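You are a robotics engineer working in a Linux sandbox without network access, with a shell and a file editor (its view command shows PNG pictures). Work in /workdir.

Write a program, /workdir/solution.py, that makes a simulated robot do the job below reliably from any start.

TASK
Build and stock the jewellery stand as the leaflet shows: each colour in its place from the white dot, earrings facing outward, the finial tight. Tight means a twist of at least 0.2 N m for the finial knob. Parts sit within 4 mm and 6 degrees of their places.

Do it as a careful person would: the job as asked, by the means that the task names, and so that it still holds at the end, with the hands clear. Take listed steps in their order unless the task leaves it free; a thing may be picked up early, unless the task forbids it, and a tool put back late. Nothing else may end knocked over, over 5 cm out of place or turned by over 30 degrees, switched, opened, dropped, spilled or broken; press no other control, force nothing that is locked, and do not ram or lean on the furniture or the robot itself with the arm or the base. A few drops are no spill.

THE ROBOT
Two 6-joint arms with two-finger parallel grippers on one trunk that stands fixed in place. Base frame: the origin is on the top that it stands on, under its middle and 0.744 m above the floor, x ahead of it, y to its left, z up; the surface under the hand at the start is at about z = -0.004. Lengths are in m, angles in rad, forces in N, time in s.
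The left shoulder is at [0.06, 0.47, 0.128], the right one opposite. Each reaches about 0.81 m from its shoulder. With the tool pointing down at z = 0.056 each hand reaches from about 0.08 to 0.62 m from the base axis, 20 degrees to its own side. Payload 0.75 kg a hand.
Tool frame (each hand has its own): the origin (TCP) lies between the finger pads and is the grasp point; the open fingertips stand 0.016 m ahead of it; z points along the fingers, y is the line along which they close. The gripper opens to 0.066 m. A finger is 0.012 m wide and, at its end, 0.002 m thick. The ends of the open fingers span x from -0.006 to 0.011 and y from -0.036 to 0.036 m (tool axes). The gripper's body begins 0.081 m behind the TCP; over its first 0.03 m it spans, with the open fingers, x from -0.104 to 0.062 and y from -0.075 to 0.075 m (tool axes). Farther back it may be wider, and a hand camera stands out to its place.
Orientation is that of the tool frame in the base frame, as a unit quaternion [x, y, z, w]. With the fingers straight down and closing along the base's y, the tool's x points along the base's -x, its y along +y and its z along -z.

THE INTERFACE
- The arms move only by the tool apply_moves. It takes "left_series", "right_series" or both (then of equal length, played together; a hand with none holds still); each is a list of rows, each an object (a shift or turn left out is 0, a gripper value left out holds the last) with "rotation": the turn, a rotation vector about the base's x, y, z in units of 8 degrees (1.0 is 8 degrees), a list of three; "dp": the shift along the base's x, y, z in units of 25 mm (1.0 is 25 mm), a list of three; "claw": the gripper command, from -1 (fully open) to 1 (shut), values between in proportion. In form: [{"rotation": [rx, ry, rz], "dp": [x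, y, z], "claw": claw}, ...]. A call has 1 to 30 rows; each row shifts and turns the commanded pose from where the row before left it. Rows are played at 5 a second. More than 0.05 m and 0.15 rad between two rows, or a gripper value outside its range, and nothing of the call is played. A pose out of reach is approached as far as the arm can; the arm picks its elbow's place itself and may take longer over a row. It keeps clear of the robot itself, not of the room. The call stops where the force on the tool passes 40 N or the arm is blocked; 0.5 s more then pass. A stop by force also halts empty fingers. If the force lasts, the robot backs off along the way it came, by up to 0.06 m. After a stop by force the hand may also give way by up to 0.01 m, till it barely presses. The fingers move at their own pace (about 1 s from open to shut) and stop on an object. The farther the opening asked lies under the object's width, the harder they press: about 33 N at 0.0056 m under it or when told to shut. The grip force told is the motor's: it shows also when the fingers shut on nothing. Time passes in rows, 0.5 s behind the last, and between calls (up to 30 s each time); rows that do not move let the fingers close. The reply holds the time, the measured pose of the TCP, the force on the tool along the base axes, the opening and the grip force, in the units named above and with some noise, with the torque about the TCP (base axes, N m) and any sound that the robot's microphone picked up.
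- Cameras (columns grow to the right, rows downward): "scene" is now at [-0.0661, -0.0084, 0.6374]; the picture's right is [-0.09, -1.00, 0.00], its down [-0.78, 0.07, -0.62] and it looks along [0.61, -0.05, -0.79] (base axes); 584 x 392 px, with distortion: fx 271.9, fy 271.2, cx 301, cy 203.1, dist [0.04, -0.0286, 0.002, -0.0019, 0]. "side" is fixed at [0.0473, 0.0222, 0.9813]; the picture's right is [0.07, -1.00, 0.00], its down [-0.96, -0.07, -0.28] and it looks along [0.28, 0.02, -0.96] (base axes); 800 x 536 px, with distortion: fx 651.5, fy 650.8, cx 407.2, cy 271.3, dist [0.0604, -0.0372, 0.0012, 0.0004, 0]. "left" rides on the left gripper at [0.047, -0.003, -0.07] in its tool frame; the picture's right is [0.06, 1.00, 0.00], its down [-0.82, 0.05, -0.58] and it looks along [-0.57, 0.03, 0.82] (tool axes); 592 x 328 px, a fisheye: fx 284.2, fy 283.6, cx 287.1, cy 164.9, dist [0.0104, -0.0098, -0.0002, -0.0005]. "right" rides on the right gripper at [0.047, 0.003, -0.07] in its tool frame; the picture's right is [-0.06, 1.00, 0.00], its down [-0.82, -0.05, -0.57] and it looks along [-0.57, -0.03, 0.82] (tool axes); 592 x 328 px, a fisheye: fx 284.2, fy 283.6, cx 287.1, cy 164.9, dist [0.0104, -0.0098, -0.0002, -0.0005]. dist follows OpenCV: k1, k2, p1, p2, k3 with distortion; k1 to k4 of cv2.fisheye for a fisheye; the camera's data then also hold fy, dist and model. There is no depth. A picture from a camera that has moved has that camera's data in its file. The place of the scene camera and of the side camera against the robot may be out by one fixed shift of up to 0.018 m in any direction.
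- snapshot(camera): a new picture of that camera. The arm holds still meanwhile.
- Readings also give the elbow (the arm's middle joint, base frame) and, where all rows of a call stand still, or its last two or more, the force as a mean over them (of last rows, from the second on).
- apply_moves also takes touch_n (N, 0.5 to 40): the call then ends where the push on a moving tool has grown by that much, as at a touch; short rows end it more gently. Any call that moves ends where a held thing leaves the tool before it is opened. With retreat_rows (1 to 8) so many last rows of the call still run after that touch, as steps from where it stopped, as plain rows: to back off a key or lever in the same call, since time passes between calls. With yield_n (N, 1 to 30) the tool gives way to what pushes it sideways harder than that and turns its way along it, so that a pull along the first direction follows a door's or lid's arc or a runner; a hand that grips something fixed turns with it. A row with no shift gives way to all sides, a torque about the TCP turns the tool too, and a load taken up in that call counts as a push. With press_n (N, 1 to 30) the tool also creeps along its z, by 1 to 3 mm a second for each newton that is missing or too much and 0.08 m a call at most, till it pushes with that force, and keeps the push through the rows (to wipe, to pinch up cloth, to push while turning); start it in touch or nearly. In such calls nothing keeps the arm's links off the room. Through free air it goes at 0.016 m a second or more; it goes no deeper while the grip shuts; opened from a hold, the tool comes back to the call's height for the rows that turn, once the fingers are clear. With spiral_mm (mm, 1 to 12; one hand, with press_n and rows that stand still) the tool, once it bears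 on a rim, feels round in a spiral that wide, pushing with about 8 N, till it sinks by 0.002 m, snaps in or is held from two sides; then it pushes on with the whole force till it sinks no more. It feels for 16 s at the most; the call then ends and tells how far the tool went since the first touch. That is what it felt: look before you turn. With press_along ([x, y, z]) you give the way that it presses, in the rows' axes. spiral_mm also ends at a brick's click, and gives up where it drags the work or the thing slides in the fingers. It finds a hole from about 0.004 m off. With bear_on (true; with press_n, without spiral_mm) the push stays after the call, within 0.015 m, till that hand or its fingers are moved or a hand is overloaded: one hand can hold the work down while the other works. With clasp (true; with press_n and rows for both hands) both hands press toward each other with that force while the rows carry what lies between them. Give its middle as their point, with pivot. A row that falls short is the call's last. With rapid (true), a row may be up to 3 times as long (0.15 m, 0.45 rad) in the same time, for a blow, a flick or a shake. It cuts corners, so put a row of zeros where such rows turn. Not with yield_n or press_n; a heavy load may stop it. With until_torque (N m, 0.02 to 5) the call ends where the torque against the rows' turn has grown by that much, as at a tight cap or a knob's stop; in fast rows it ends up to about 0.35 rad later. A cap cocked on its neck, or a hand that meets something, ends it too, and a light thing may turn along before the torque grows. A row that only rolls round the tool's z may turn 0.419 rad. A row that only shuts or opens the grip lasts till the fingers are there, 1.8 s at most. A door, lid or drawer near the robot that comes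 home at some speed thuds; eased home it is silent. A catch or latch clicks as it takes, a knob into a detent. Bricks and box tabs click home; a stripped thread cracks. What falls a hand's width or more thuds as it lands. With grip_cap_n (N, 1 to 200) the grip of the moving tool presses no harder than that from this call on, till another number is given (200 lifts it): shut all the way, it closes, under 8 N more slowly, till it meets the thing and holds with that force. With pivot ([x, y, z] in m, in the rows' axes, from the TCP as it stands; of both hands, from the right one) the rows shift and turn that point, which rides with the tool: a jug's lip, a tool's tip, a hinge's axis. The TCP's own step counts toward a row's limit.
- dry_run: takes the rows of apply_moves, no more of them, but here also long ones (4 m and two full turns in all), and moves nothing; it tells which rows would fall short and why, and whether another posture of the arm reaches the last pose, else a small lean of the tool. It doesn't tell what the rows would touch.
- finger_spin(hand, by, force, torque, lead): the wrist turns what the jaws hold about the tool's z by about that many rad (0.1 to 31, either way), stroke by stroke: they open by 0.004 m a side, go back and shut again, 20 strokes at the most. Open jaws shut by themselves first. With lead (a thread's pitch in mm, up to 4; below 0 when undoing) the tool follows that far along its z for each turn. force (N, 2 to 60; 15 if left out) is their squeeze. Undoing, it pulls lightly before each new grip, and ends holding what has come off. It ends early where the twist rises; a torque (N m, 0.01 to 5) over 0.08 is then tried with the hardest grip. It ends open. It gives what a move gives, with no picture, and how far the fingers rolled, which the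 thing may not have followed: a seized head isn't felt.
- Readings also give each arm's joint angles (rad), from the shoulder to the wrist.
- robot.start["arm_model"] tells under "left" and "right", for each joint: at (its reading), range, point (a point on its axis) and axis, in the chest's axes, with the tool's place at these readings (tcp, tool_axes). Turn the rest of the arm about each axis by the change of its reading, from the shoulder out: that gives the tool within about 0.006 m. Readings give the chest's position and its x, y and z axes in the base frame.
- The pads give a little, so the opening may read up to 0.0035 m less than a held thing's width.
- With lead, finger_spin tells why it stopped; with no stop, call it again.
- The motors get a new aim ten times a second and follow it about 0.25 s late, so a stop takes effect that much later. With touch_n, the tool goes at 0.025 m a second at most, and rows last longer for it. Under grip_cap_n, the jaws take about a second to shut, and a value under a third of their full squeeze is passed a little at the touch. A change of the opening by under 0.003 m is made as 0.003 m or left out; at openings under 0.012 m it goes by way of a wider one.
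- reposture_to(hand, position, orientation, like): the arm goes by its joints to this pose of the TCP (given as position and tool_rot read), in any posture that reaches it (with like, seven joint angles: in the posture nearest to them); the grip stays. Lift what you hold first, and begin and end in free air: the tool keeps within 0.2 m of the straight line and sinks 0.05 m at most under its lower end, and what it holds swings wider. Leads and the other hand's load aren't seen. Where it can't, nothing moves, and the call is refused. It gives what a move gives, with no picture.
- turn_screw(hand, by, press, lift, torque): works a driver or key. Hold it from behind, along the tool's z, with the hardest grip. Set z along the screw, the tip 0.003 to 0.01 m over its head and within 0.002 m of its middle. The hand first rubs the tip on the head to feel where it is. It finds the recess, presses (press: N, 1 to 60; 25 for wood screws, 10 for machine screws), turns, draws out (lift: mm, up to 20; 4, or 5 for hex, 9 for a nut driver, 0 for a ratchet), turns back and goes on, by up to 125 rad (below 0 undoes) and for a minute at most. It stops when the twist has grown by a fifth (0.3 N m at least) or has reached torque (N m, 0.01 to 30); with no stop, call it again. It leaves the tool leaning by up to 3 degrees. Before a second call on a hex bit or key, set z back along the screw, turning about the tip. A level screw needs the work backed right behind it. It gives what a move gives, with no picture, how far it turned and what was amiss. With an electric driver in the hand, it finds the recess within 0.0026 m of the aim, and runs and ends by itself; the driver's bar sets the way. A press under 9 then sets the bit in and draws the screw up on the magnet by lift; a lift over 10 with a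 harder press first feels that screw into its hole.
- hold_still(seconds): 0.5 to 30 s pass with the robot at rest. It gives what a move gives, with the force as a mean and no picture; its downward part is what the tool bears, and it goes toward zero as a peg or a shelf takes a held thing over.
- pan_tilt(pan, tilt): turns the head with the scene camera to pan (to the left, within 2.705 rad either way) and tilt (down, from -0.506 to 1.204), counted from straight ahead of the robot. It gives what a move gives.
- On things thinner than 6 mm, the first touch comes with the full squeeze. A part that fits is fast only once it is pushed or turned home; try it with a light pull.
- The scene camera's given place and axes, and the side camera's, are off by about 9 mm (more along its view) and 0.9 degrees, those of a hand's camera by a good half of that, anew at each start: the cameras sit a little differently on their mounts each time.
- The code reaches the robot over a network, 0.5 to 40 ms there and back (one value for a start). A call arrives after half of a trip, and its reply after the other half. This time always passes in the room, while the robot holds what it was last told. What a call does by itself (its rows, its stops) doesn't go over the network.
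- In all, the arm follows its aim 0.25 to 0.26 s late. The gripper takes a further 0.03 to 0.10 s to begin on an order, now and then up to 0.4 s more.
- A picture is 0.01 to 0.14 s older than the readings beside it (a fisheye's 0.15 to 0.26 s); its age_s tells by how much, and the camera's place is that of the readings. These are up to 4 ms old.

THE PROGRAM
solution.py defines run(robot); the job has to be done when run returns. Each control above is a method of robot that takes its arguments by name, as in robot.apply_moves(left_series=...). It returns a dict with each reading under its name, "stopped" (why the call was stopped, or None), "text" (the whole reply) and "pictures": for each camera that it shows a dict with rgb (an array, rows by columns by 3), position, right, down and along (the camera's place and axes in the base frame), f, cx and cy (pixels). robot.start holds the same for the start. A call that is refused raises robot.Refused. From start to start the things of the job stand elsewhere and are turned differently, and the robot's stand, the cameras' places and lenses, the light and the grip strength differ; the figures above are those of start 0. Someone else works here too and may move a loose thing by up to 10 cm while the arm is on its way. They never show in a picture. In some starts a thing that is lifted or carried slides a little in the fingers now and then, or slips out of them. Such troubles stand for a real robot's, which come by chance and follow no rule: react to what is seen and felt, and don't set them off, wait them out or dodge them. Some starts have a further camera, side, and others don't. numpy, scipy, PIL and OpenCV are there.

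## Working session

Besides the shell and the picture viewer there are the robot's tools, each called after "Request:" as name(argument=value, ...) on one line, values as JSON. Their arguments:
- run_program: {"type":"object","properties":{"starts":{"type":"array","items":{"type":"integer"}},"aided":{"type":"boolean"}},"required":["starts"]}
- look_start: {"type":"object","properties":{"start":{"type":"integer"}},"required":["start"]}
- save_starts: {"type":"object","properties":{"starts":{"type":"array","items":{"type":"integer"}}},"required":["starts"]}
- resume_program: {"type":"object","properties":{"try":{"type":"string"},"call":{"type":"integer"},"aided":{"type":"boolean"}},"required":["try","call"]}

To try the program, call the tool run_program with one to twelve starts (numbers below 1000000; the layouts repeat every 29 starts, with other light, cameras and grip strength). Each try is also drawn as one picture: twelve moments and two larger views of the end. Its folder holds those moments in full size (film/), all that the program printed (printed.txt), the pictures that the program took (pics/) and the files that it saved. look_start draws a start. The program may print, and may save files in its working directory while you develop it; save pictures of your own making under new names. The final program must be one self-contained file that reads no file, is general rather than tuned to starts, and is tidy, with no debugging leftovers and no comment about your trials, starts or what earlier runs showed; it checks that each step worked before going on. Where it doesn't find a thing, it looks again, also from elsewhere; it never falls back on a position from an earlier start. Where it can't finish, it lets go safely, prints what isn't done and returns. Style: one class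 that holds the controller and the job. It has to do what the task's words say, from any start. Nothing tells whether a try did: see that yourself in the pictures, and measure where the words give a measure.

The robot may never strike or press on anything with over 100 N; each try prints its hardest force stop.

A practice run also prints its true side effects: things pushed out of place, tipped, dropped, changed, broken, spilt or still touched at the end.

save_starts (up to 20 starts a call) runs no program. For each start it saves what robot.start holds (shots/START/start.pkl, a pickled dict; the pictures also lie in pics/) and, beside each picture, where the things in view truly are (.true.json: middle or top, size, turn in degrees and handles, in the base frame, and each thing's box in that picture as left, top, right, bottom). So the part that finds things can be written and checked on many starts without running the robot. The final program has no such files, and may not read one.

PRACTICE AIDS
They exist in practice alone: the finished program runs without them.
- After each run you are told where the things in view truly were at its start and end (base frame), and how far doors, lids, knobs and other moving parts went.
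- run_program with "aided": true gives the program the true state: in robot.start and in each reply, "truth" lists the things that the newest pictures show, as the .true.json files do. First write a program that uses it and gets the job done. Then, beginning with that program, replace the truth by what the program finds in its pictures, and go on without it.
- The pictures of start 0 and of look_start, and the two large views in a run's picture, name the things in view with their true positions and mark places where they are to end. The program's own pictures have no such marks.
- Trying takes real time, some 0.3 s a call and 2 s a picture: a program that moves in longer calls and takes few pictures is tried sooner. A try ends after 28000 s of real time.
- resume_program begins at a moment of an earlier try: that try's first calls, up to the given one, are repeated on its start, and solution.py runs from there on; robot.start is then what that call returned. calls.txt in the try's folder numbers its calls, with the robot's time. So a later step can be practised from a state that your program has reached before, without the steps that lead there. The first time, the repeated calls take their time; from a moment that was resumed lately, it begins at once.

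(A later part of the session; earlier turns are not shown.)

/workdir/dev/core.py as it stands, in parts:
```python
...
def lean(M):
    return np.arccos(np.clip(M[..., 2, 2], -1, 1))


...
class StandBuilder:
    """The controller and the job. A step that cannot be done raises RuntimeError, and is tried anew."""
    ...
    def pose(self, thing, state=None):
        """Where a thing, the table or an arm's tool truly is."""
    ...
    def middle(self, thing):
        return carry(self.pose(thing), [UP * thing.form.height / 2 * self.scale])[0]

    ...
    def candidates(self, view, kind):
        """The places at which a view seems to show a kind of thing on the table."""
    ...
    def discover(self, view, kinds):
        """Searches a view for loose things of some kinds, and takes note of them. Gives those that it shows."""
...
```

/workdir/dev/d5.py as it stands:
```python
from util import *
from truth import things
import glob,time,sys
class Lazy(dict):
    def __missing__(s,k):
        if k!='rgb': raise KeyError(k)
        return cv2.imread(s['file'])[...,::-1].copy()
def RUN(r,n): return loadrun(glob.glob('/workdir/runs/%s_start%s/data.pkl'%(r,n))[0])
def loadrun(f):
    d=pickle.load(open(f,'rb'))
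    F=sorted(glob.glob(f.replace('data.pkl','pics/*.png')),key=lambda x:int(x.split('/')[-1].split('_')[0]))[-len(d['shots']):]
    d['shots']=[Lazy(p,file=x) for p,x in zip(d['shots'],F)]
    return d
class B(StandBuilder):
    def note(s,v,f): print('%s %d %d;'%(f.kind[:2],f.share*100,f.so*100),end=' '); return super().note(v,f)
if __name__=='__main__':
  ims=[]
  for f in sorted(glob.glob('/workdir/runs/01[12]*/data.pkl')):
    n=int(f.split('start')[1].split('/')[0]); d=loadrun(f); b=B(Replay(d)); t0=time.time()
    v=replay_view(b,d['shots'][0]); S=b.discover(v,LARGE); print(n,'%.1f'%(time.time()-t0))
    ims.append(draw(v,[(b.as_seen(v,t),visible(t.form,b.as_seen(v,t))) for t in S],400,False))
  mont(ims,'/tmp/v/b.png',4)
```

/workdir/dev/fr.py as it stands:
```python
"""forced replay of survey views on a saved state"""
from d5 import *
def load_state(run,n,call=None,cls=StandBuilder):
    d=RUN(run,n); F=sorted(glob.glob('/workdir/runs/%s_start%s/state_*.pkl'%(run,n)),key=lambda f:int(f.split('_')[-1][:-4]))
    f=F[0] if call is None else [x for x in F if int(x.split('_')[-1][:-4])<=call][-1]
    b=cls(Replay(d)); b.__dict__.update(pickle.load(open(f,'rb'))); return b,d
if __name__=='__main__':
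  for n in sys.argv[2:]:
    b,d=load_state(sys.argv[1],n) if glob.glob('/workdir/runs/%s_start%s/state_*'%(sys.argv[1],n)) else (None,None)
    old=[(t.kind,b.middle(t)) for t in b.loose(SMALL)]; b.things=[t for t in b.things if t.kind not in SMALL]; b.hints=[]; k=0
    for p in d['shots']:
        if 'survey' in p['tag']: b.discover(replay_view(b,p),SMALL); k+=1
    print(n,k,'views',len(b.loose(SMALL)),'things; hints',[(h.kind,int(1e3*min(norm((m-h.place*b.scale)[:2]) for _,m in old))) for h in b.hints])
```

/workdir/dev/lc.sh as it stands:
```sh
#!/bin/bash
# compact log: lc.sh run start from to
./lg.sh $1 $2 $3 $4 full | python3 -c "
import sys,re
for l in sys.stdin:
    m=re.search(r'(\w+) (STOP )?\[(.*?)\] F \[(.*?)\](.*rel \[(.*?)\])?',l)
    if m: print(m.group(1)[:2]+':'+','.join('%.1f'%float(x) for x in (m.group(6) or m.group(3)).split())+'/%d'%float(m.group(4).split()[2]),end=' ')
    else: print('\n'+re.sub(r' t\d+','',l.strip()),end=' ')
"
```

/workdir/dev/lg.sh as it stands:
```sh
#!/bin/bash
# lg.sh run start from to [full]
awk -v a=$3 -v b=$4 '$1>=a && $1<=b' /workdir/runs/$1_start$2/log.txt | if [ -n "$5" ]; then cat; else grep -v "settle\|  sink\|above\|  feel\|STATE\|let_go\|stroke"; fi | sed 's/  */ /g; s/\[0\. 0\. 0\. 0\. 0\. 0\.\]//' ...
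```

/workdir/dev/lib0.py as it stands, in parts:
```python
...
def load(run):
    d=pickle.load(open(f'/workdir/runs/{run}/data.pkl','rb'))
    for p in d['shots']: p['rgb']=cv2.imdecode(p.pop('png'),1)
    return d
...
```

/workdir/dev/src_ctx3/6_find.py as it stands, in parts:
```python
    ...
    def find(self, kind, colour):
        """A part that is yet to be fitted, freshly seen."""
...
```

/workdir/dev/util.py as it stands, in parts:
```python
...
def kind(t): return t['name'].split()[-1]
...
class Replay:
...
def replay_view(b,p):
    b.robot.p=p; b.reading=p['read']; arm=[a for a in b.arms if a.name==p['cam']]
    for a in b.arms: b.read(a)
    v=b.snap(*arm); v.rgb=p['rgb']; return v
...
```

View /tmp/v/b.png

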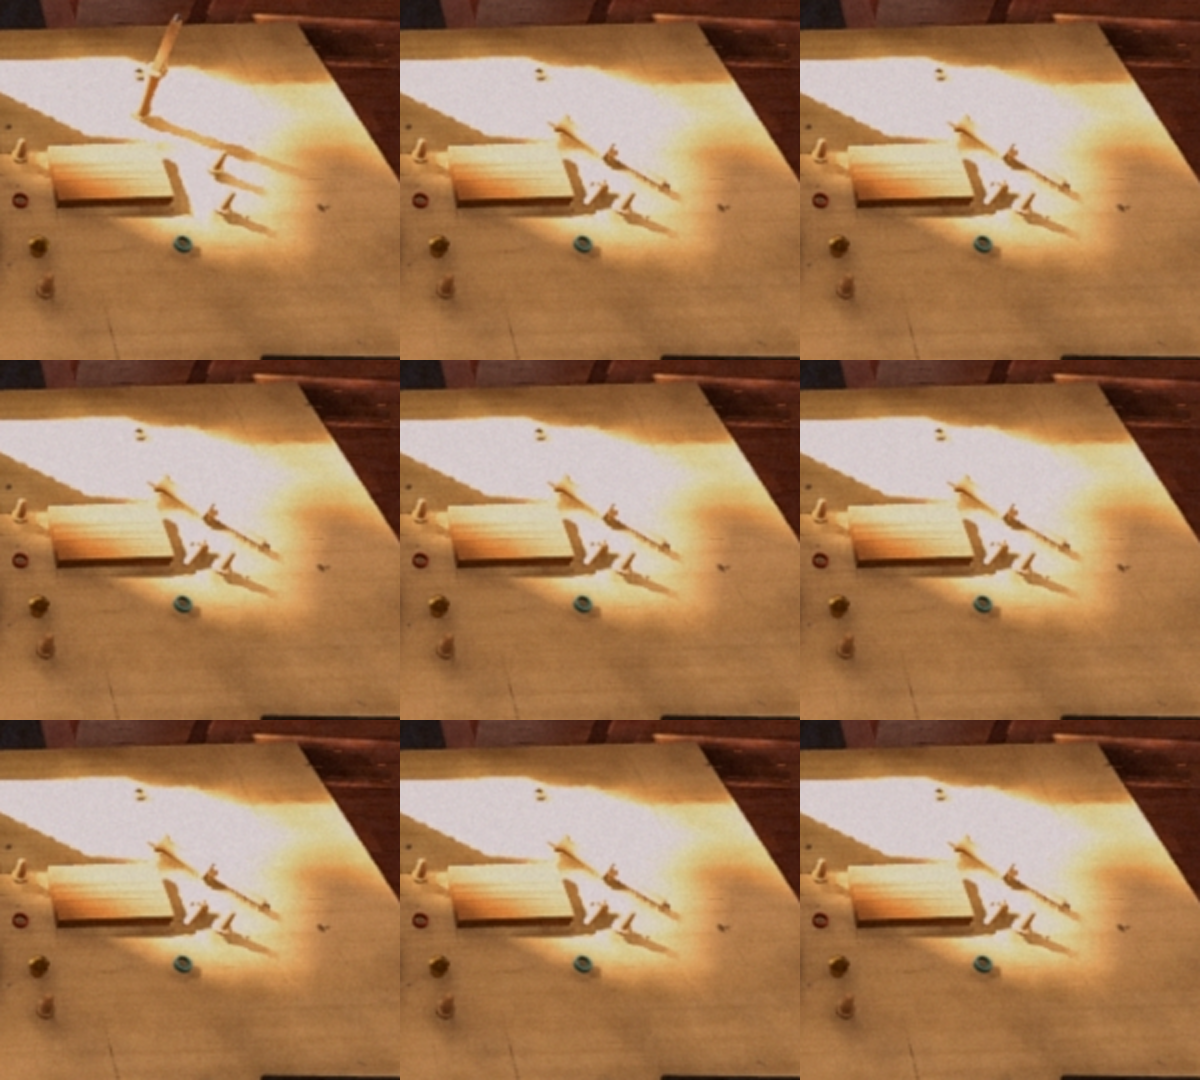

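```bash
cd /workdir/dev; cat ov.py; cat ov3.py | head -40; cat truth.py; python3 - <<'E'
from d5 import *
d=RUN('041',129)
b=StandBuilder(Replay(d)); v=replay_view(b,d['shots'][0])
for f in sorted(b.candidates(v,'post'),key=lambda f:-f.evidence): print(f.pose[:3,3]*b.scale,'lean %.0f share %.2f ev %.1f'%(lean(f.pose)/DEG,f.share,f.evidence))
S=b.discover(v,LARGE)
for t in S: print(t.kind,b.middle(t),t.evidence)
E
```

```text
"""overview regression"""
import os; os.environ['OPENBLAS_NUM_THREADS']='1'
from d5 import *
cv2.setNumThreads(1); bad=[]; n_=0
for f in sorted(glob.glob('/workdir/runs/01[124]*/data.pkl')+glob.glob('/workdir/runs/022*/data.pkl')):
    d=pickle.load(open(f,'rb'))
    if 'rgb' not in d['shots'][0]: d=loadrun(f)
    n=int(f.split('start')[1].split('/')[0]); b=StandBuilder(Replay(d)); p=[p for p in d['shots'] if p['cam']=='scene'][0]
    S=b.discover(replay_view(b,p),LARGE); T=things(n%29); T=list(T.values()) if isinstance(T,dict) else T; n_+=1
    for k in LARGE:
        t=[t for t in T if kind(t)==k]; s=[s for s in S if s.kind==k]
        if not s: bad.append((n,k,'none'))
        elif t and norm((b.middle(s[0])-t[0]['centre'])[:2])>.05: bad.append((n,k,'off'))
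print(n_,bad)
import os; os.environ['OPENBLAS_NUM_THREADS']='1'
from fr import *
d=RUN('031',63); print([(k,p['read']['head pan, tilt'][0]) for k,p in enumerate(d['shots'][:45]) if p['cam']=='scene'])
for r,n in (('022',37),('031',63),('022',56),('024',61)):
  b,d=load_state(r,n); P=[p for p in d['shots'] if p['cam']=='scene' and 'prepare' in p['tag'] and abs(p['read']['head pan, tilt'][0])<.1]
  v=replay_view(b,P[1]); b.decoys=[]
  for rep in range(2):
    C=sorted(b.candidates(v,'leaflet'),key=lambda f:-f.share); out=[]
    for f in C:
        c=np.argwhere(f.mask).mean(0)
        if all(norm(c-o)>12 for o in out) and len(out)<3:
            out.append(c); T=tint(v.colour[f.mask>0]); print(n,f.pose[:2,3],'h%.2f sh%.2f ev%.0f even%.2f'%(f.form.height,f.share,f.evidence,np.mean(norm(T-np.median(T,0))<.08)),end=' | ')
    print()
import json,glob
def things(s):
    out={}
    for f in glob.glob(f'/workdir/shots/{s}/pics/*.true.json'):
        for t in json.load(open(f))['things']:
            k=(t['name'],tuple(t.get('centre',t.get('top',[]))))
            out[k]={a:b for a,b in t.items() if a!='box'}
    return sorted(out.values(),key=lambda t:t['name'])
[0.18 0.36 0.02] lean 90 share 0.49 ev 3.5
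[ 0.51 -0.31  0.02] lean 90 share 0.45 ev 2.6
[ 0.55 -0.3   0.  ] lean 0 share 0.58 ev 2.1
[ 0.38 -0.33  0.02] lean 90 share 0.48 ev 1.8
[ 0.56 -0.31  0.  ] lean 0 share 0.49 ev 1.0
[ 0.53 -0.29  0.  ] lean 0 share 0.46 ev 0.8
[ 0.67 -0.03 -0.  ] lean 0 share 0.44 ev 0.8
base [0.32 0.02 0.01] 34.915499783483554
leaflet [0.59 0.17 0.12] 31.507169469371355
rack [0.23 0.27 0.01] 24.143799147133823
tier [0.42 0.31 0.03] 20.05339303377741
block [ 0.42 -0.23  0.01] 16.892544077871634
sign [0.47 0.02 0.01] 10.384178570889627
post [ 0.46 -0.39  0.01] 2.5804927569399623
```

Request:
save_starts(starts=[1000,1001,1002,1003,1004,1005,1006,1007,1008,1009,1010,1011,1012,1013,1014,1015,1016,1017,1018,1019])

```text
shots/1000: start.pkl, pics/000_scene.true.json, pics/000_right.true.json, pics/000_left.true.json, pics/000_side.true.json
shots/1001: start.pkl, pics/000_scene.true.json, pics/000_right.true.json, pics/000_left.true.json, pics/000_side.true.json
shots/1002: start.pkl, pics/000_scene.true.json, pics/000_right.true.json, pics/000_left.true.json, pics/000_side.true.json
shots/1003: start.pkl, pics/000_scene.true.json, pics/000_right.true.json, pics/000_left.true.json, pics/000_side.true.json
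shots/1004: start.pkl, pics/000_scene.true.json, pics/000_right.true.json, pics/000_left.true.json, pics/000_side.true.json
shots/1005: start.pkl, pics/000_scene.true.json, pics/000_right.true.json, pics/000_left.true.json, pics/000_side.true.json
shots/1006: start.pkl, pics/000_scene.true.json, pics/000_right.true.json, pics/000_left.true.json, pics/000_side.true.json
shots/1007: start.pkl, pics/000_scene.true.json, pics/000_right.true.json, pics/000_left.true.json, pics/000_side.true.json
shots/1008: start.pkl, pics/000_scene.true.json, pics/000_right.true.json, pics/000_left.true.json, pics/000_side.true.json
shots/1009: start.pkl, pics/000_scene.true.json, pics/000_right.true.json, pics/000_left.true.json, pics/000_side.true.json
shots/1010: start.pkl, pics/000_scene.true.json, pics/000_right.true.json, pics/000_left.true.json, pics/000_side.true.json
shots/1011: start.pkl, pics/000_scene.true.json, pics/000_right.true.json, pics/000_left.true.json, pics/000_side.true.json
shots/1012: start.pkl, pics/000_scene.true.json, pics/000_right.true.json, pics/000_left.true.json, pics/000_side.true.json
shots/1013: start.pkl, pics/000_scene.true.json, pics/000_right.true.json, pics/000_left.true.json, pics/000_side.true.json
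shots/1014: start.pkl, pics/000_scene.true.json, pics/000_right.true.json, pics/000_left.true.json, pics/000_side.true.json
shots/1015: start.pkl, pics/000_scene.true.json, pics/000_right.true.json, pics/000_left.true.json, pics/000_side.true.json
shots/1016: start.pkl, pics/000_scene.true.json, pics/000_right.true.json, pics/000_left.true.json, pics/000_side.true.json
shots/1017: start.pkl, pics/000_scene.true.json, pics/000_right.true.json, pics/000_left.true.json, pics/000_side.true.json
shots/1018: start.pkl, pics/000_scene.true.json, pics/000_right.true.json, pics/000_left.true.json, pics/000_side.true.json
shots/1019: start.pkl, pics/000_scene.true.json, pics/000_right.true.json, pics/000_left.true.json, pics/000_side.true.json
```

Request:
save_starts(starts=[1020,1021,1022,1023,1024,1025,1026,1027,1028,1029,1030,1031,1032,1033,1034,1035,1036,1037,1038,1039])

```text
shots/1020: start.pkl, pics/000_scene.true.json, pics/000_right.true.json, pics/000_left.true.json, pics/000_side.true.json
shots/1021: start.pkl, pics/000_scene.true.json, pics/000_right.true.json, pics/000_left.true.json, pics/000_side.true.json
shots/1022: start.pkl, pics/000_scene.true.json, pics/000_right.true.json, pics/000_left.true.json, pics/000_side.true.json
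shots/1023: start.pkl, pics/000_scene.true.json, pics/000_right.true.json, pics/000_left.true.json, pics/000_side.true.json
shots/1024: start.pkl, pics/000_scene.true.json, pics/000_right.true.json, pics/000_left.true.json, pics/000_side.true.json
shots/1025: start.pkl, pics/000_scene.true.json, pics/000_right.true.json, pics/000_left.true.json, pics/000_side.true.json
shots/1026: start.pkl, pics/000_scene.true.json, pics/000_right.true.json, pics/000_left.true.json, pics/000_side.true.json
shots/1027: start.pkl, pics/000_scene.true.json, pics/000_right.true.json, pics/000_left.true.json, pics/000_side.true.json
shots/1028: start.pkl, pics/000_scene.true.json, pics/000_right.true.json, pics/000_left.true.json, pics/000_side.true.json
shots/1029: start.pkl, pics/000_scene.true.json, pics/000_right.true.json, pics/000_left.true.json, pics/000_side.true.json
shots/1030: start.pkl, pics/000_scene.true.json, pics/000_right.true.json, pics/000_left.true.json, pics/000_side.true.json
shots/1031: start.pkl, pics/000_scene.true.json, pics/000_right.true.json, pics/000_left.true.json, pics/000_side.true.json
shots/1032: start.pkl, pics/000_scene.true.json, pics/000_right.true.json, pics/000_left.true.json, pics/000_side.true.json
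shots/1033: start.pkl, pics/000_scene.true.json, pics/000_right.true.json, pics/000_left.true.json, pics/000_side.true.json
shots/1034: start.pkl, pics/000_scene.true.json, pics/000_right.true.json, pics/000_left.true.json, pics/000_side.true.json
shots/1035: start.pkl, pics/000_scene.true.json, pics/000_right.true.json, pics/000_left.true.json, pics/000_side.true.json
shots/1036: start.pkl, pics/000_scene.true.json, pics/000_right.true.json, pics/000_left.true.json, pics/000_side.true.json
shots/1037: start.pkl, pics/000_scene.true.json, pics/000_right.true.json, pics/000_left.true.json, pics/000_side.true.json
shots/1038: start.pkl, pics/000_scene.true.json, pics/000_right.true.json, pics/000_left.true.json, pics/000_side.true.json
shots/1039: start.pkl, pics/000_scene.true.json, pics/000_right.true.json, pics/000_left.true.json, pics/000_side.true.json
```

Request:
save_starts(starts=[1040,1041,1042,1043,1044,1045,1046,1047,1048,1049,1050,1051,1052,1053,1054,1055,1056,1057,1058,1059])

```text
shots/1040: start.pkl, pics/000_scene.true.json, pics/000_right.true.json, pics/000_left.true.json, pics/000_side.true.json
shots/1041: start.pkl, pics/000_scene.true.json, pics/000_right.true.json, pics/000_left.true.json, pics/000_side.true.json
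shots/1042: start.pkl, pics/000_scene.true.json, pics/000_right.true.json, pics/000_left.true.json, pics/000_side.true.json
shots/1043: start.pkl, pics/000_scene.true.json, pics/000_right.true.json, pics/000_left.true.json, pics/000_side.true.json
shots/1044: start.pkl, pics/000_scene.true.json, pics/000_right.true.json, pics/000_left.true.json, pics/000_side.true.json
shots/1045: start.pkl, pics/000_scene.true.json, pics/000_right.true.json, pics/000_left.true.json, pics/000_side.true.json
shots/1046: start.pkl, pics/000_scene.true.json, pics/000_right.true.json, pics/000_left.true.json, pics/000_side.true.json
shots/1047: start.pkl, pics/000_scene.true.json, pics/000_right.true.json, pics/000_left.true.json, pics/000_side.true.json
shots/1048: start.pkl, pics/000_scene.true.json, pics/000_right.true.json, pics/000_left.true.json, pics/000_side.true.json
shots/1049: start.pkl, pics/000_scene.true.json, pics/000_right.true.json, pics/000_left.true.json, pics/000_side.true.json
shots/1050: start.pkl, pics/000_scene.true.json, pics/000_right.true.json, pics/000_left.true.json, pics/000_side.true.json
shots/1051: start.pkl, pics/000_scene.true.json, pics/000_right.true.json, pics/000_left.true.json, pics/000_side.true.json
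shots/1052: start.pkl, pics/000_scene.true.json, pics/000_right.true.json, pics/000_left.true.json, pics/000_side.true.json
shots/1053: start.pkl, pics/000_scene.true.json, pics/000_right.true.json, pics/000_left.true.json, pics/000_side.true.json
shots/1054: start.pkl, pics/000_scene.true.json, pics/000_right.true.json, pics/000_left.true.json, pics/000_side.true.json
shots/1055: start.pkl, pics/000_scene.true.json, pics/000_right.true.json, pics/000_left.true.json, pics/000_side.true.json
shots/1056: start.pkl, pics/000_scene.true.json, pics/000_right.true.json, pics/000_left.true.json, pics/000_side.true.json
shots/1057: start.pkl, pics/000_scene.true.json, pics/000_right.true.json, pics/000_left.true.json, pics/000_side.true.json
shots/1058: start.pkl, pics/000_scene.true.json, pics/000_right.true.json, pics/000_left.true.json, pics/000_side.true.json
shots/1059: start.pkl, pics/000_scene.true.json, pics/000_right.true.json, pics/000_left.true.json, pics/000_side.true.json
```

```bash
cd /workdir/dev; python3 - <<'E'
import cv2,numpy as np,glob
F={}
for f in glob.glob('/workdir/shots/*/pics/000_scene.png'): F[int(f.split('/')[3])]=f
for f in glob.glob('/workdir/runs/*/pics/000_scene.png'): F.setdefault(int(f.split('/')[3].split('start')[1].split('_')[0]),f)
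print(len(F))
ims=[]
for n in sorted(F):
    im=cv2.resize(cv2.imread(F[n])[90:,60:540],(116,74),interpolation=cv2.INTER_AREA); cv2.putText(im,str(n),(2,70),0,.35,(255,255,0),1); ims.append(im)
while len(ims)%12: ims.append(ims[0]*0)
cv2.imwrite('/tmp/v/b.png',np.vstack([np.hstack(ims[k:k+12]) for k in range(0,len(ims),12)]))
E
```

```text
155
```

View /tmp/v/b.png

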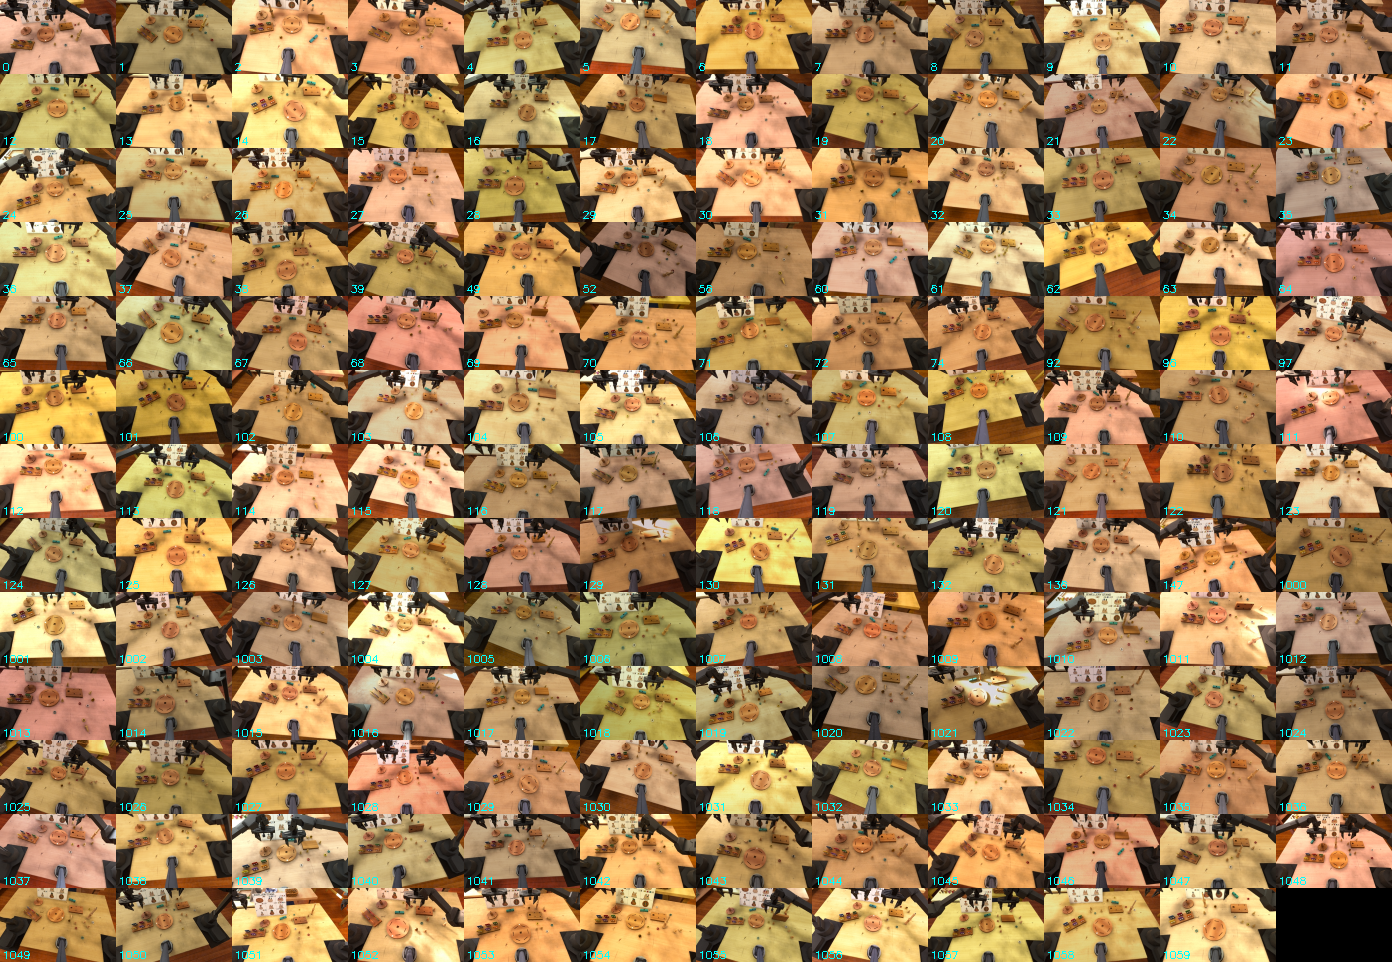

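```bash
cd /workdir/dev; for s in 147 132 127 123; do echo == $s; grep "TROUBLE\|TEXT\|FORGET\|FALLEN\|RUMMAGE\|NUDGE" ../runs/041_start$s/log.txt | cut -c1-330; done; grep -c TEXT ../runs/041_*/log.txt
```

```text
== 147
359 t731 TROUBLE post it has shifted in the fingers
663 t1276 TROUBLE white ring the right hand was stopped
666 t1283 TROUBLE white ring the right arm was stopped on its way
669 t1293 TROUBLE white ring the right arm was stopped on its way
== 132
411 t770 FORGET cone None [0.4  0.23 0.01]
411 t770 TROUBLE cone it cannot be found
411 t770 RUMMAGE cone [0.4  0.23 0.01]
424 t822 FALLEN cone [0.39 0.25 0.02] tilt 91
428 t839 RUMMAGE cone [0.54 0.28 0.01]
442 t899 FALLEN cone [0.61 0.34 0.  ] tilt 38
454 t938 RUMMAGE cone [0.36 0.21 0.01]
468 t1000 FALLEN cone [0.35 0.31 0.01] tilt 74
472 t1016 RUMMAGE cone [0.15 0.1  0.01]
488 t1088 FALLEN cone [ 0.05 -0.   -0.01] tilt 15
493 t1110 RUMMAGE cone [ 0.35 -0.19  0.01]
508 t1174 FALLEN cone [ 0.45 -0.19  0.01] tilt 25
514 t1200 RUMMAGE cone [0.28 0.32 0.01]
528 t1262 FALLEN cone [0.35 0.32 0.02] tilt 89
533 t1286 RUMMAGE cone [ 0.39 -0.13  0.01]
549 t1352 FALLEN cone [ 0.45 -0.18  0.01] tilt 27
553 t1369 RUMMAGE cone [ 0.18 -0.14  0.01]
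570 t1444 FALLEN cone [ 0.28 -0.17  0.11] tilt 18
575 t1464 RUMMAGE cone [ 0.16 -0.34  0.01]
588 t1517 FALLEN cone [ 0.17 -0.37  0.01] tilt 99
601 t1549 TROUBLE cone the fingers missed it
812 t1943 TROUBLE teal ring it is not where it was seen
818 t1955 FORGET ring teal [0.47 0.08 0.  ]
818 t1955 TROUBLE teal ring it cannot be found
== 127
332 t640 TROUBLE red card it does not go in
419 t798 TROUBLE tier it is not where it was seen
== 123
327 t672 TROUBLE post the fingers missed it
../runs/041_start122/log.txt:0
../runs/041_start123/log.txt:0
../runs/041_start124/log.txt:0
../runs/041_start127/log.txt:0
../runs/041_start128/log.txt:0
../runs/041_start129/log.txt:0
../runs/041_start130/log.txt:0
../runs/041_start131/log.txt:0
../runs/041_start132/log.txt:0
../runs/041_start147/log.txt:0
```

```bash
cd /workdir/dev; ./lg.sh 041 147 655 690 full | cut -c1-150; python3 - <<'E'
from d5 import *
d=RUN('041',147)
for i in range(657,674):
    c=d['calls'][i]
    if c[0]=='snapshot': print(i,'snap',c[1:3]); continue
    r=c[2]; k=[x for x in c[1] if 'series' in x]
    print(i,c[0],len(c[1][k[0]]) if k else '',c[3].split('/')[-4:],r['stopped'],r['right_position'],r['right_wrist_force'],r['right_joint angles'])
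    if i in (662,665): print(r['text'][:1200])
E
```

```text
655 t1266 settle [1.1 0.8 0.2] F [ 1. -0. 3.] o35.0 
656 t1268 settle [1.3 0.9 1.3] F [ 1. 4. -1.] o35.0 
657 t1269 settle [1.2 0.3 0.7] F [ 2. 3. -1.] o35.0 
658 t1270 settle [1.2 0.3 0.7] F [2. 2. 0.] o35.0 
659 t1272 settle [1.2 0.3 0.7] F [ 2. 1. -0.] o35.0 
660 t1273 settle [ 0.4 -0.1 0.2] F [ 2. 2. -0.] o35.0 
661 t1273 see ring 0.75/0.76 len561 sur0.9 [ 0.2 -0.1 -0.1 0.2 0.2 -0. ] #177
662 t1274 settle STOP [-0.4 -0.7 4.5] F [-0. -0. 3.] o35.0 
663 t1276 above [-2.2 -3.1 -3. ] F [ 1. 1. -4.] o35.0 
663 t1276 TROUBLE white ring the right hand was stopped
663 t1276 STATE white ring
665 t1279 PICK ring white right tilt -0 w23 h8
666 t1283 TROUBLE white ring the right arm was stopped on its way
666 t1283 STATE white ring
668 t1285 PICK ring white right tilt -10 w23 h8
669 t1293 TROUBLE white ring the right arm was stopped on its way
669 t1293 STATE white ring
671 t1297 PICK ring white right tilt -10 w23 h8
673 t1302 see ring 0.75/0.75 len519 sur1.5 [ 0.1 0.4 0.5 -0.6 -0.9 -0.1] #181
674 t1303 settle [ 0.2 -2. -1. ] F [ 1. -0. 3.] o35.0 
675 t1305 settle [0.2 2. 1.2] F [ 1. 0. -3.] o35.0 
676 t1306 settle [ 0. -1.1 -0.4] F [-0. 0. 2.] o35.0 
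677 t1307 settle [-0.4 0.5 0.3] F [-1. -3. -1.] o35.0 
678 t1307 see ring 0.68/0.67 len559 sur0.5 [-0.1 -0. -0.1 -0.2 -0. 0. ] #182
679 t1309 settle [-0.4 -2.6 0.8] F [-1. 0. 3.] o35.0 
680 t1310 settle [-0. -1.2 -0.4] F [-1. -3. 1.] o35.0 
681 t1312 settle [-0.3 1.3 1.8] F [ 1. 1. -4.] o35.0 
682 t1313 settle [ 0.2 -0.3 0.5] F [-2. -2. 0.] o35.0 
683 t1313 see ring 0.59 len610 sur0.9 [ 0. -0.1 -0.1 0. -0.1 0. ] #183
684 t1314 fingers 20.9 32.6
685 t1317 above [1.1 0.6 1.3] F [ 0. 1. -4.] o20.9 
687 t1324 INSERT 0.034
688 t1324 see ring 0.69/0.75 len452 sur0.8 [-0.2 0.1 -0.2 -0. -0.1 0. ] #184
688 t1324 see base 0.91 len99 sur0.3 [ 0.1 -0.3 -0.1 -0. -0. 0. ] #184
688 t1324 see tier 0.87 len264 sur0.7 [-0.4 0.1 0.2 0. 0. 0. ] #184
688 t1324 see card 0.00 len0 sur0.0 BAD  #184
688 t1324 see card 0.00 len0 sur0.0 BAD  #184
688 t1324 see card 0.00 len0 sur0.0 BAD  #184
688 t1324 see card 0.00 len0 sur0.0 BAD  #184
688 t1324 see card 0.00 len0 sur0.0 BAD  #184
688 t1324 see card 0.00 len0 sur0.0 BAD  #184
688 t1324 see post 0.66 len156 sur0.8 [ 0.1 -0.1 -0. -0. 0. 0.1] #184
688 t1324 see cone 0.61 len265 sur0.3 [ 0. 0.1 -0. -0. -0. 0.1] #184
688 t1324 see cone 0.74 len129 sur0.5 [ 0. 0. 0.1 -0. 0. 0.1] #184
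688 t1324 see cone 0.00 len0 sur0.0 BAD  #184
688 t1324 see cone 0.00 len0 sur0.0 BAD  #184
688 t1324 see ring 0.00 len0 sur0.0 BAD  #184
688 t1324 see ring 0.56 len111 sur1.0 [ 0. 0.2 -0.1 0.1 0.1 0.1] #184
688 t1324 see ring 0.00 len0 sur0.0 BAD  #184
689 t1327 feel [0.3 0.2 2.8] F [-3. -6. -2.] o20.9 rel [ 0.3 0.3 56.8] tilt 0.2
690 t1328 feel [ 0.1 -0.8 -0.4] F [3. 5. 2.] o20.9 rel [ 0. -0.9 42. ] tilt 0.3
657 apply_moves 4 ['settle', 'slide', 'follow', 'play'] None [0.1319, -0.3193, 0.0237] [2.3, 1.0, -0.3] [1.038, -0.37, 0.0, 2.7, 0.099, 0.806, -1.082]
658 apply_moves 4 ['settle', 'slide', 'follow', 'play'] None [0.1319, -0.3193, 0.0237] [1.8, 0.9, -0.1] [1.038, -0.37, 0.0, 2.7, 0.099, 0.806, -1.082]
659 apply_moves 4 ['settle', 'slide', 'follow', 'play'] None [0.1312, -0.3198, 0.0232] [0.9, 1.9, -0.4] [1.042, -0.37, 0.0, 2.702, 0.099, 0.805, -1.079]
660 snap ('right', 177)
661 apply_moves 6 ['settle', 'slide', 'follow', 'play'] None [0.1307, -0.3207, 0.0166] [-0.3, -0.3, 2.9] [1.047, -0.346, 0.0, 2.712, 0.096, 0.775, -1.07]
662 apply_moves 7 ['above', 'slide', 'follow', 'play'] None [0.1278, -0.3235, 0.0304] [1.4, 1.0, -5.2] [1.051, -0.408, 0.0, 2.697, 0.093, 0.859, -1.056]
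time: 1276.0
left_position: [0.2627, 0.4914, 0.3463]
left_tool_rot: [-0.049, 0.994, 0.007, 0.099]
left_wrist_force: [3.0, 0.2, 2.1]
left_mean force: [2.81, -0.26, 2.17]
left_moment: [0.04, -0.07, -0.03]
left_opening: 0.0372
left_gripper_force: 0.1
left_joint angles: [-0.101, -0.553, 0.0, 1.684, -0.005, 1.812, -0.003]
left_elbow: [-0.046, 0.4591, 0.415]
right_position: [0.1278, -0.3235, 0.0304]
right_tool_rot: [0.853, -0.52, -0.036, 0.003]
right_wrist_force: [1.4, 1.0, -5.2]
right_mean force: [0.92, 0.66, -4.36]
right_moment: [0.13, -0.06, -0.03]
right_opening: 0.035
right_gripper_force: 0.1
right_joint angles: [1.051, -0.408, 0.0, 2.697, 0.093, 0.859, -1.056]
right_elbow: [0.0278, -0.526, 0.4271]
right joints allow a turn about the tool's z of: [4.014, -1.92]
chest position: [0.0, 0.0001, 0.1279]
chest axes: [[1.0, 0.0, 0.0], [0.0, 1.0, 0.0], [0.0, 0.0, 1.0]]
head pan, tilt: [0.0, 0.92]
663 apply_moves 12 ['look_at', 'travel', 'follow', 'play'] None [0.1823, -0.3498, 0.0961] [0.4, 1.3, -4.2] [0.382, -0.4, 0.0, 2.484, 0.349, 1.293, -2.346]
664 snap ('right', 178)
665 apply_moves 12 ['above', 'travel', 'follow', 'play'] None [0.1553, -0.3339, 0.0608] [1.7, 1.2, 0.4] [0.728, -0.422, 0.0, 2.595, 0.22, 1.063, -1.681]
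time: 1282.8
left_position: [0.2627, 0.4914, 0.3463]
left_tool_rot: [-0.049, 0.994, 0.007, 0.099]
left_wrist_force: [3.3, -0.1, 2.4]
left_moment: [0.01, -0.09, 0.0]
left_opening: 0.0372
left_gripper_force: 0.2
left_joint angles: [-0.101, -0.553, 0.0, 1.684, -0.005, 1.812, -0.003]
left_elbow: [-0.0469, 0.4591, 0.4151]
right_position: [0.1553, -0.3339, 0.0608]
right_tool_rot: [0.906, -0.41, -0.105, 0.0]
right_wrist_force: [1.7, 1.2, 0.4]
right_moment: [0.0, 0.1, -0.01]
right_opening: 0.035
right_gripper_force: 0.1
right_joint angles: [0.728, -0.422, 0.0, 2.595, 0.22, 1.063, -1.681]
right_elbow: [0.009, -0.516, 0.426]
right hand out of reach, approached as far as the arm can: row 4 (row 4: the arm would meet the robot's body; short by 0.004 m and 0.035 rad)
right joints allow a turn about the tool's z of: [4.712, -1.396]
chest position: [0.0, 0.0001, 0.1279]
chest axes: [[1.0, 0.0, 0.0], [0.0, 1.0, 0.0], [0.0, 0.0, 1.0]]
head pan, tilt: [0.0, 0.92]
666 apply_moves 9 ['look_at', 'travel', 'follow', 'play'] None [0.1831, -0.3464, 0.0984] [-3.2, -0.6, -1.3] [0.389, -0.407, 0.0, 2.48, 0.36, 1.29, -2.34]
667 snap ('right', 179)
668 apply_moves 30 ['above', 'travel', 'follow', 'play'] None [0.147, -0.3381, 0.0514] [0.7, 0.9, 2.2] [0.894, -0.361, 0.0, 2.581, 0.084, 1.082, 0.616]
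669 apply_moves 16 ['look_at', 'travel', 'follow', 'play'] None [0.1023, -0.2804, 0.092] [1.0, -2.4, -0.2] [1.468, -0.225, 0.0, 2.327, -0.119, 1.333, 2.59]
670 snap ('right', 180)
671 apply_moves 8 ['above', 'travel', 'follow', 'play'] None [0.1313, -0.3264, 0.0344] [1.7, 4.1, 0.1] [1.141, -0.328, 0.0, 2.623, -0.03, 0.969, 2.505]
672 snap ('right', 181)
673 apply_moves 6 ['settle', 'slide', 'follow', 'play'] None [0.1314, -0.3283, 0.0217] [0.0, -0.5, 3.4] [1.159, -0.264, 0.0, 2.632, -0.054, 0.93, 2.548]
```

```bash
cd /workdir/dev; python3 - <<'E'
from d5 import *
import re
for f in sorted(glob.glob('/workdir/runs/03[3-9]*/data.pkl')+glob.glob('/workdir/runs/04*/data.pkl')):
    d=pickle.load(open(f,'rb'))
    for i,c in enumerate(d['calls']):
        if c[0]!='snapshot' and 'out of reach' in c[2]['text']:
            l=[x for x in c[2]['text'].split('\n') if 'out of reach' in x][0]; a=l.split()[0]
            print(f.split('/')[3],i,c[3].split('/')[-4:-2],c[2][a+'_position'],l[l.find('row'):][:110])
E
./lc.sh 041 123 316 345 | cut -c1-260; echo; ./lc.sh 041 127 408 425 | cut -c1-260
```

```text
033_start69 554 ['settle', 'slide'] [0.2027, 0.3671, 0.0522] row 3 (row 3: the arm would meet the robot's body; short by 0.003 m and 0.0 rad)
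033_start69 560 ['settle', 'slide'] [0.2019, 0.3666, 0.0515] row 3 (row 3: the arm would meet the robot's body; short by 0.004 m and 0.0 rad)
033_start69 566 ['settle', 'slide'] [0.2015, 0.3661, 0.0519] row 3 (row 3: the arm would meet the robot's body; short by 0.003 m and 0.0 rad)
033_start69 573 ['settle', 'slide'] [0.1955, 0.3649, 0.0553] row 2 (row 2: the arm would meet the robot's body; short by 0.004 m and 0.0 rad)
033_start69 582 ['settle', 'slide'] [0.2031, 0.3647, 0.0496] row 1 (row 1: the arm would meet the robot's body; short by 0.005 m and 0.017 rad)
039_start118 1104 ['park', 'travel'] [0.1863, -0.4782, 0.3876] row 30 (row 30: the arm can't take that pose from this posture; short by 0.012 m and 0.07 rad)
039_start120 964 ['park', 'travel'] [0.1284, -0.495, 0.4016] row 30 (row 30: the arm can't take that pose from this posture; short by 0.016 m and 0.035 rad)
041_start147 661 ['settle', 'slide'] [0.1307, -0.3207, 0.0166] row 3 (row 3: the arm would meet the robot's body; short by 0.004 m and 0.0 rad)
041_start147 665 ['above', 'travel'] [0.1553, -0.3339, 0.0608] row 4 (row 4: the arm would meet the robot's body; short by 0.004 m and 0.035 rad)
041_start147 668 ['above', 'travel'] [0.147, -0.3381, 0.0514] row 19 (row 19: the arm would meet the robot's body; short by 0.002 m and 0.07 rad)

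316 see post 0.69/0.69 len496 sur0.6 [-0.1 0.1 -0.3 -0. 0. -1. ] #92 
316 PICK post None right tilt 20 w12 h158 
318 see post 0.54/0.54 len281 sur0.8 [-0. 0.1 0.3 0.1 -0. 0.3] #93 se:-0.7,-0.4,-1.8/2 se:-0.5,0.0,-1.7/-2 
321 see post 0.59/0.56 len317 sur0.7 [-0.2 -0.1 -0.3 -0.1 0. -0. ] #94 se:-0.3,-0.7,1.6/2 se:-0.5,0.0,0.6/-2 
324 see post 0.52 len415 sur0.9 [-0. -0.3 -0.2 -0. 0. -0.1] #95 
325 fingers 14.9 33.3 
326 fingers 27.8 0.1 ab:0.6,0.1,-0.1/-4 
327 TROUBLE post the fingers missed it 
327 STATE post 
329 see post 0.50/0.54 len502 sur0.8 BAD  #96 
331 see post 0.72/0.73 len501 sur0.5 [-0.1 -0.1 -0. -0. -0. 0. ] #97 
331 PICK post None right tilt 20 w12 h158 
334 see post 0.69/0.74 len256 sur0.9 [0.4 0.1 0.2 0. 0. 0.3] #98 se:-0.3,0.7,1.8/3 se:-0.3,0.6,-1.9/-1 
337 see post 0.73/0.82 len317 sur0.7 MOVED [ 0.1 -0.1 -0.1 0. -0. 4. ] #99 se:0.5,0.2,1.6/3 se:0.3,0.1,-0.3/2 
340 see post 0.79 len423 sur1.1 [ 0.1 0.1 -0.2 0. 0. 0.4] #100 
341 fingers 10.3 33.0 ab:0.2,-0.4,-3.9/-4 
343 INSERT 0.018000000000000002 
344 see post 0.63/0.72 len157 sur0.7 MOVED [-0.2 0.2 -1.2 0. 0.3 0.1] #101 
344 see base 0.83 len508 sur0.4 [ 0.2 0.1 -0.4 0. -0. 0. ] #101 
344 see card 0.76 len42 sur1.0 [-0.3 -0.2 0.1 0.1 -0.1 -0.1] #101 
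344 see card 0.00 len0 sur0.0 BAD  #101 
344 see card 0.87 len64 sur0.2 [ 0. 0. -0. -0. -0. 0.] #101 
344 see card 0.84 len118 sur1.0 [0.4 0. 0. 0. 0.1 0.2] #101 
344 see card 0.83 len108 sur0.4 [-0.1 -0. 0. 0. 0. -0. ] #101 
344 see card 0.80 len59 sur0.5 [-0.1 -0. 0.1 0. -0. -0.1] #101 fe:-1.5,-1.2,62.3/-6 

si:-0.1,0.4,3.4/3 si:-0.3,-0.1,-0.4/2 le:-0.3,-0.2,-0.5/0 
411 fingers 24.4 0.1 ab:1.6,-0.5,7.5/-4 
413 see base 0.82 len400 sur0.5 [-0.1 -0.1 0.1 -0. 0. -0. ] #102 
413 see card 0.64 len92 sur0.5 [-0.1 0. -0. -0.1 -0. -0.1] #102 
413 see card 0.91 len59 sur0.2 [ 0. -0. -0. 0. -0.1 0. ] #102 
413 see card 0.93 len104 sur0.6 [ 0.1 -0. 0. 0. 0. 0.1] #102 
413 see card 0.92 len53 sur0.3 [-0. -0. -0. 0. 0.1 0. ] #102 
413 see card 0.00 len0 sur0.0 BAD  #102 
413 see card 0.00 len0 sur0.0 BAD  #102 
413 see post 0.84 len273 sur0.4 [ 0. -0. -0. -0.1 0.1 -0. ] #102 
413 see post 0.84 len273 sur0.1 [-0. -0. 0. -0. 0. -0.] #102 
413 STATE tier 
416 see tier 0.88/0.88 len641 sur0.3 [-0. -0. 0.1 -0. 0. -0. ] #103 
416 PICK tier None left tilt 10 w26 h50 
418 see tier 0.09/0.10 len753 sur0.2 BAD  #104 ab:-0.4,-0.3,0.1/-2 
419 TROUBLE tier it is not where it was seen 
419 STATE tier 
421 see tier 0.11/0.14 len637 sur0.3 BAD  #105 
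423 see tier 0.87/0.87 len639 sur0.9 [-0.3 0.1 0.2 -0. 0. -0. ] #106 
423 PICK tier None left tilt 10 w26 h50 
425 see tier 0.81/0.81 len787 sur1.1 [ 0.1 0.2 0.4 -0.1 0. -0. ] #107 
```

```bash
cd /workdir/dev; cat fr.py | head -20; ./lc.sh 041 132 588 625 | grep -v "see card" | cut -c1-200 | head -40; python3 - <<'E'
from fr import *
for c in sorted(int(f.split('_')[-1][:-4]) for f in glob.glob('/workdir/runs/041_start132/state_*'))[1:12:3]:
    b,d=load_state('041',132,c)
    print(c,[(t.kind[:2],b.middle(t)[:2].round(2).tolist(),round(float(t.evidence),1)) for t in b.things if t.kind in SMALL])
E
```

```text
"""forced replay of survey views on a saved state"""
from d5 import *
def load_state(run,n,call=None,cls=StandBuilder):
    d=RUN(run,n); F=sorted(glob.glob('/workdir/runs/%s_start%s/state_*.pkl'%(run,n)),key=lambda f:int(f.split('_')[-1][:-4]))
    f=F[0] if call is None else [x for x in F if int(x.split('_')[-1][:-4])<=call][-1]
    b=cls(Replay(d)); b.__dict__.update(pickle.load(open(f,'rb'))); return b,d
if __name__=='__main__':
  for n in sys.argv[2:]:
    b,d=load_state(sys.argv[1],n) if glob.glob('/workdir/runs/%s_start%s/state_*'%(sys.argv[1],n)) else (None,None)
    old=[(t.kind,b.middle(t)) for t in b.loose(SMALL)]; b.things=[t for t in b.things if t.kind not in SMALL]; b.hints=[]; k=0
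    for p in d['shots']:
        if 'survey' in p['tag']: b.discover(replay_view(b,p),SMALL); k+=1
    print(n,k,'views',len(b.loose(SMALL)),'things; hints',[(h.kind,int(1e3*min(norm((m-h.place*b.scale)[:2]) for _,m in old))) for h in b.hints])

588 tumble [ 0.17 -0.37 0.01] tilt 99 #177 
588 FALLEN cone [ 0.17 -0.37 0.01] tilt 99 
588 see cone 0.26 len215 sur0.7 BAD  #177 
588 see cone 0.31 len162 sur0.3 BAD  #177 
588 see cone 0.46 len123 sur0.3 BAD  #177 
592 PICK cone None right tilt -100 w8 h3 
594 see cone 0.78/0.79 len289 sur1.1 [-0.2 0.4 0.4 -0. -0.1 0. ] #180 se:0.4,0.4,1.2/2 
596 see cone 0.73/0.74 len267 sur1.4 [-0.2 -0.4 -0. 0. -0.1 0. ] #181 se:0.3,-0.5,0.2/2 
598 see cone 0.18 len272 sur0.5 BAD  #182 
599 fingers 17.3 23.8 
600 fingers 30.2 0.1 ab:-0.8,-0.3,-4.2/-4 
601 TROUBLE cone the fingers missed it 
601 STATE cone 
603 PICK cone None right tilt -110 w8 h3 
605 see cone 0.77/0.78 len295 sur1.3 [-0.2 -0.1 0.5 -0.4 0.1 -0.1] #184 se:0.6,-0.5,0.7/2 se:0.2,0.1,0.3/1 
608 see cone 0.71/0.73 len262 sur1.0 [-0.2 0.2 0.2 -0.1 -0. -0. ] #185 se:0.6,0.1,-0.1/2 
610 see cone 0.29 len265 sur0.3 BAD  #186 
611 fingers 6.5 24.6 ab:-0.6,-0.1,-4.5/-3 
614 INSERT 0 
615 see cone 0.53/0.87 len71 sur2.2 MOVED [-0. 0. 2.6 -0.5 0.8 -0. ] #187 fe:-0.8,0.4,39.5/0 fe:0.4,-1.1,8.4/2 se:-0.6,0.2,3.8/3 si:0.2,0.5,0.6/7 le:0.1,0.6,0.5/2 
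622 fingers 20.5 0.0 ab:-0.3,0.6,-0.1/-4 
624 see cone 0.74 len295 sur0.7 [-0.4 -0.4 0.9 0.3 -0.1 0. ] #189 
89 [('fi', [0.42, 0.07], 21.9), ('ri', [0.47, 0.08], 12.4), ('ri', [0.45, -0.02], 17.1), ('co', [0.4, 0.23], 5.5), ('co', [0.24, -0.22], 17.7), ('co', [0.52, -0.07], 17.8), ('co', [0.26, -0.28], 18.2), ('ri', [0.36, -0.42], 7.2), ('ri', [0.34, -0.35], 6.4)]
244 [('fi', [0.42, 0.07], 21.9), ('ri', [0.47, 0.08], 12.4), ('ri', [0.45, -0.02], 17.1), ('co', [0.4, 0.23], 5.5), ('co', [0.24, -0.22], 17.7), ('co', [0.51, -0.07], 17.8), ('co', [0.26, -0.28], 18.2), ('ri', [0.36, -0.42], 7.2), ('ri', [0.34, -0.35], 6.4)]
336 [('fi', [0.42, 0.07], 21.9), ('ri', [0.47, 0.08], 12.4), ('ri', [0.45, -0.02], 17.1), ('co', [0.4, 0.23], 5.5), ('co', [0.24, -0.22], 17.7), ('co', [0.51, -0.07], 17.8), ('co', [0.26, -0.28], 18.2), ('ri', [0.36, -0.42], 7.2), ('ri', [0.34, -0.35], 6.4)]
411 [('fi', [0.42, 0.07], 21.9), ('ri', [0.47, 0.08], 12.4), ('ri', [0.45, -0.02], 17.1), ('co', [0.24, -0.22], 17.7), ('co', [0.51, -0.07], 17.8), ('co', [0.26, -0.28], 18.2), ('ri', [0.36, -0.42], 7.2), ('ri', [0.34, -0.35], 6.4)]
```

```bash
cd /workdir/dev; cp -r src src_ctx10; cat ed.py; python3 - <<'E'
import cv2,numpy as np
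ims=[cv2.imread('/workdir/shots/%d/pics/000_scene.png'%n)[70:320,110:510] for n in (1021,1011,111)]
import glob
from d5 import *
d=RUN('041',129)
ims+= [cv2.resize(d['shots'][k]['rgb'][::-1,::-1,::-1][:,34:558],(400,250)) for k in (121,122,123)]
cv2.imwrite('/tmp/v/b.png',np.vstack([np.hstack(ims[:3]),np.hstack(ims[3:])]))
for k in (0,121,122): 
    a=d['shots'][k]['rgb']; print(np.percentile(a.reshape(-1,3),[50,90,97,99.9],axis=0).ravel())
E
```

```text
def sub(f,a,b,n=1):
    import glob
    f=glob.glob('/workdir/dev/src/'+f+'_*')[0]
    t=open(f).read(); assert a in t,(f,a); open(f,'w').write(t.replace(a,b) if n==0 else t.replace(a,b,n))
[145. 102.  61. 207. 153. 122. 215. 201. 178. 222. 207. 205.]
[117.  89.  48. 252. 209. 121. 255. 251. 163. 255. 255. 237.]
[135. 103.  56. 254. 254. 222. 255. 255. 255. 255. 255. 255.]
```

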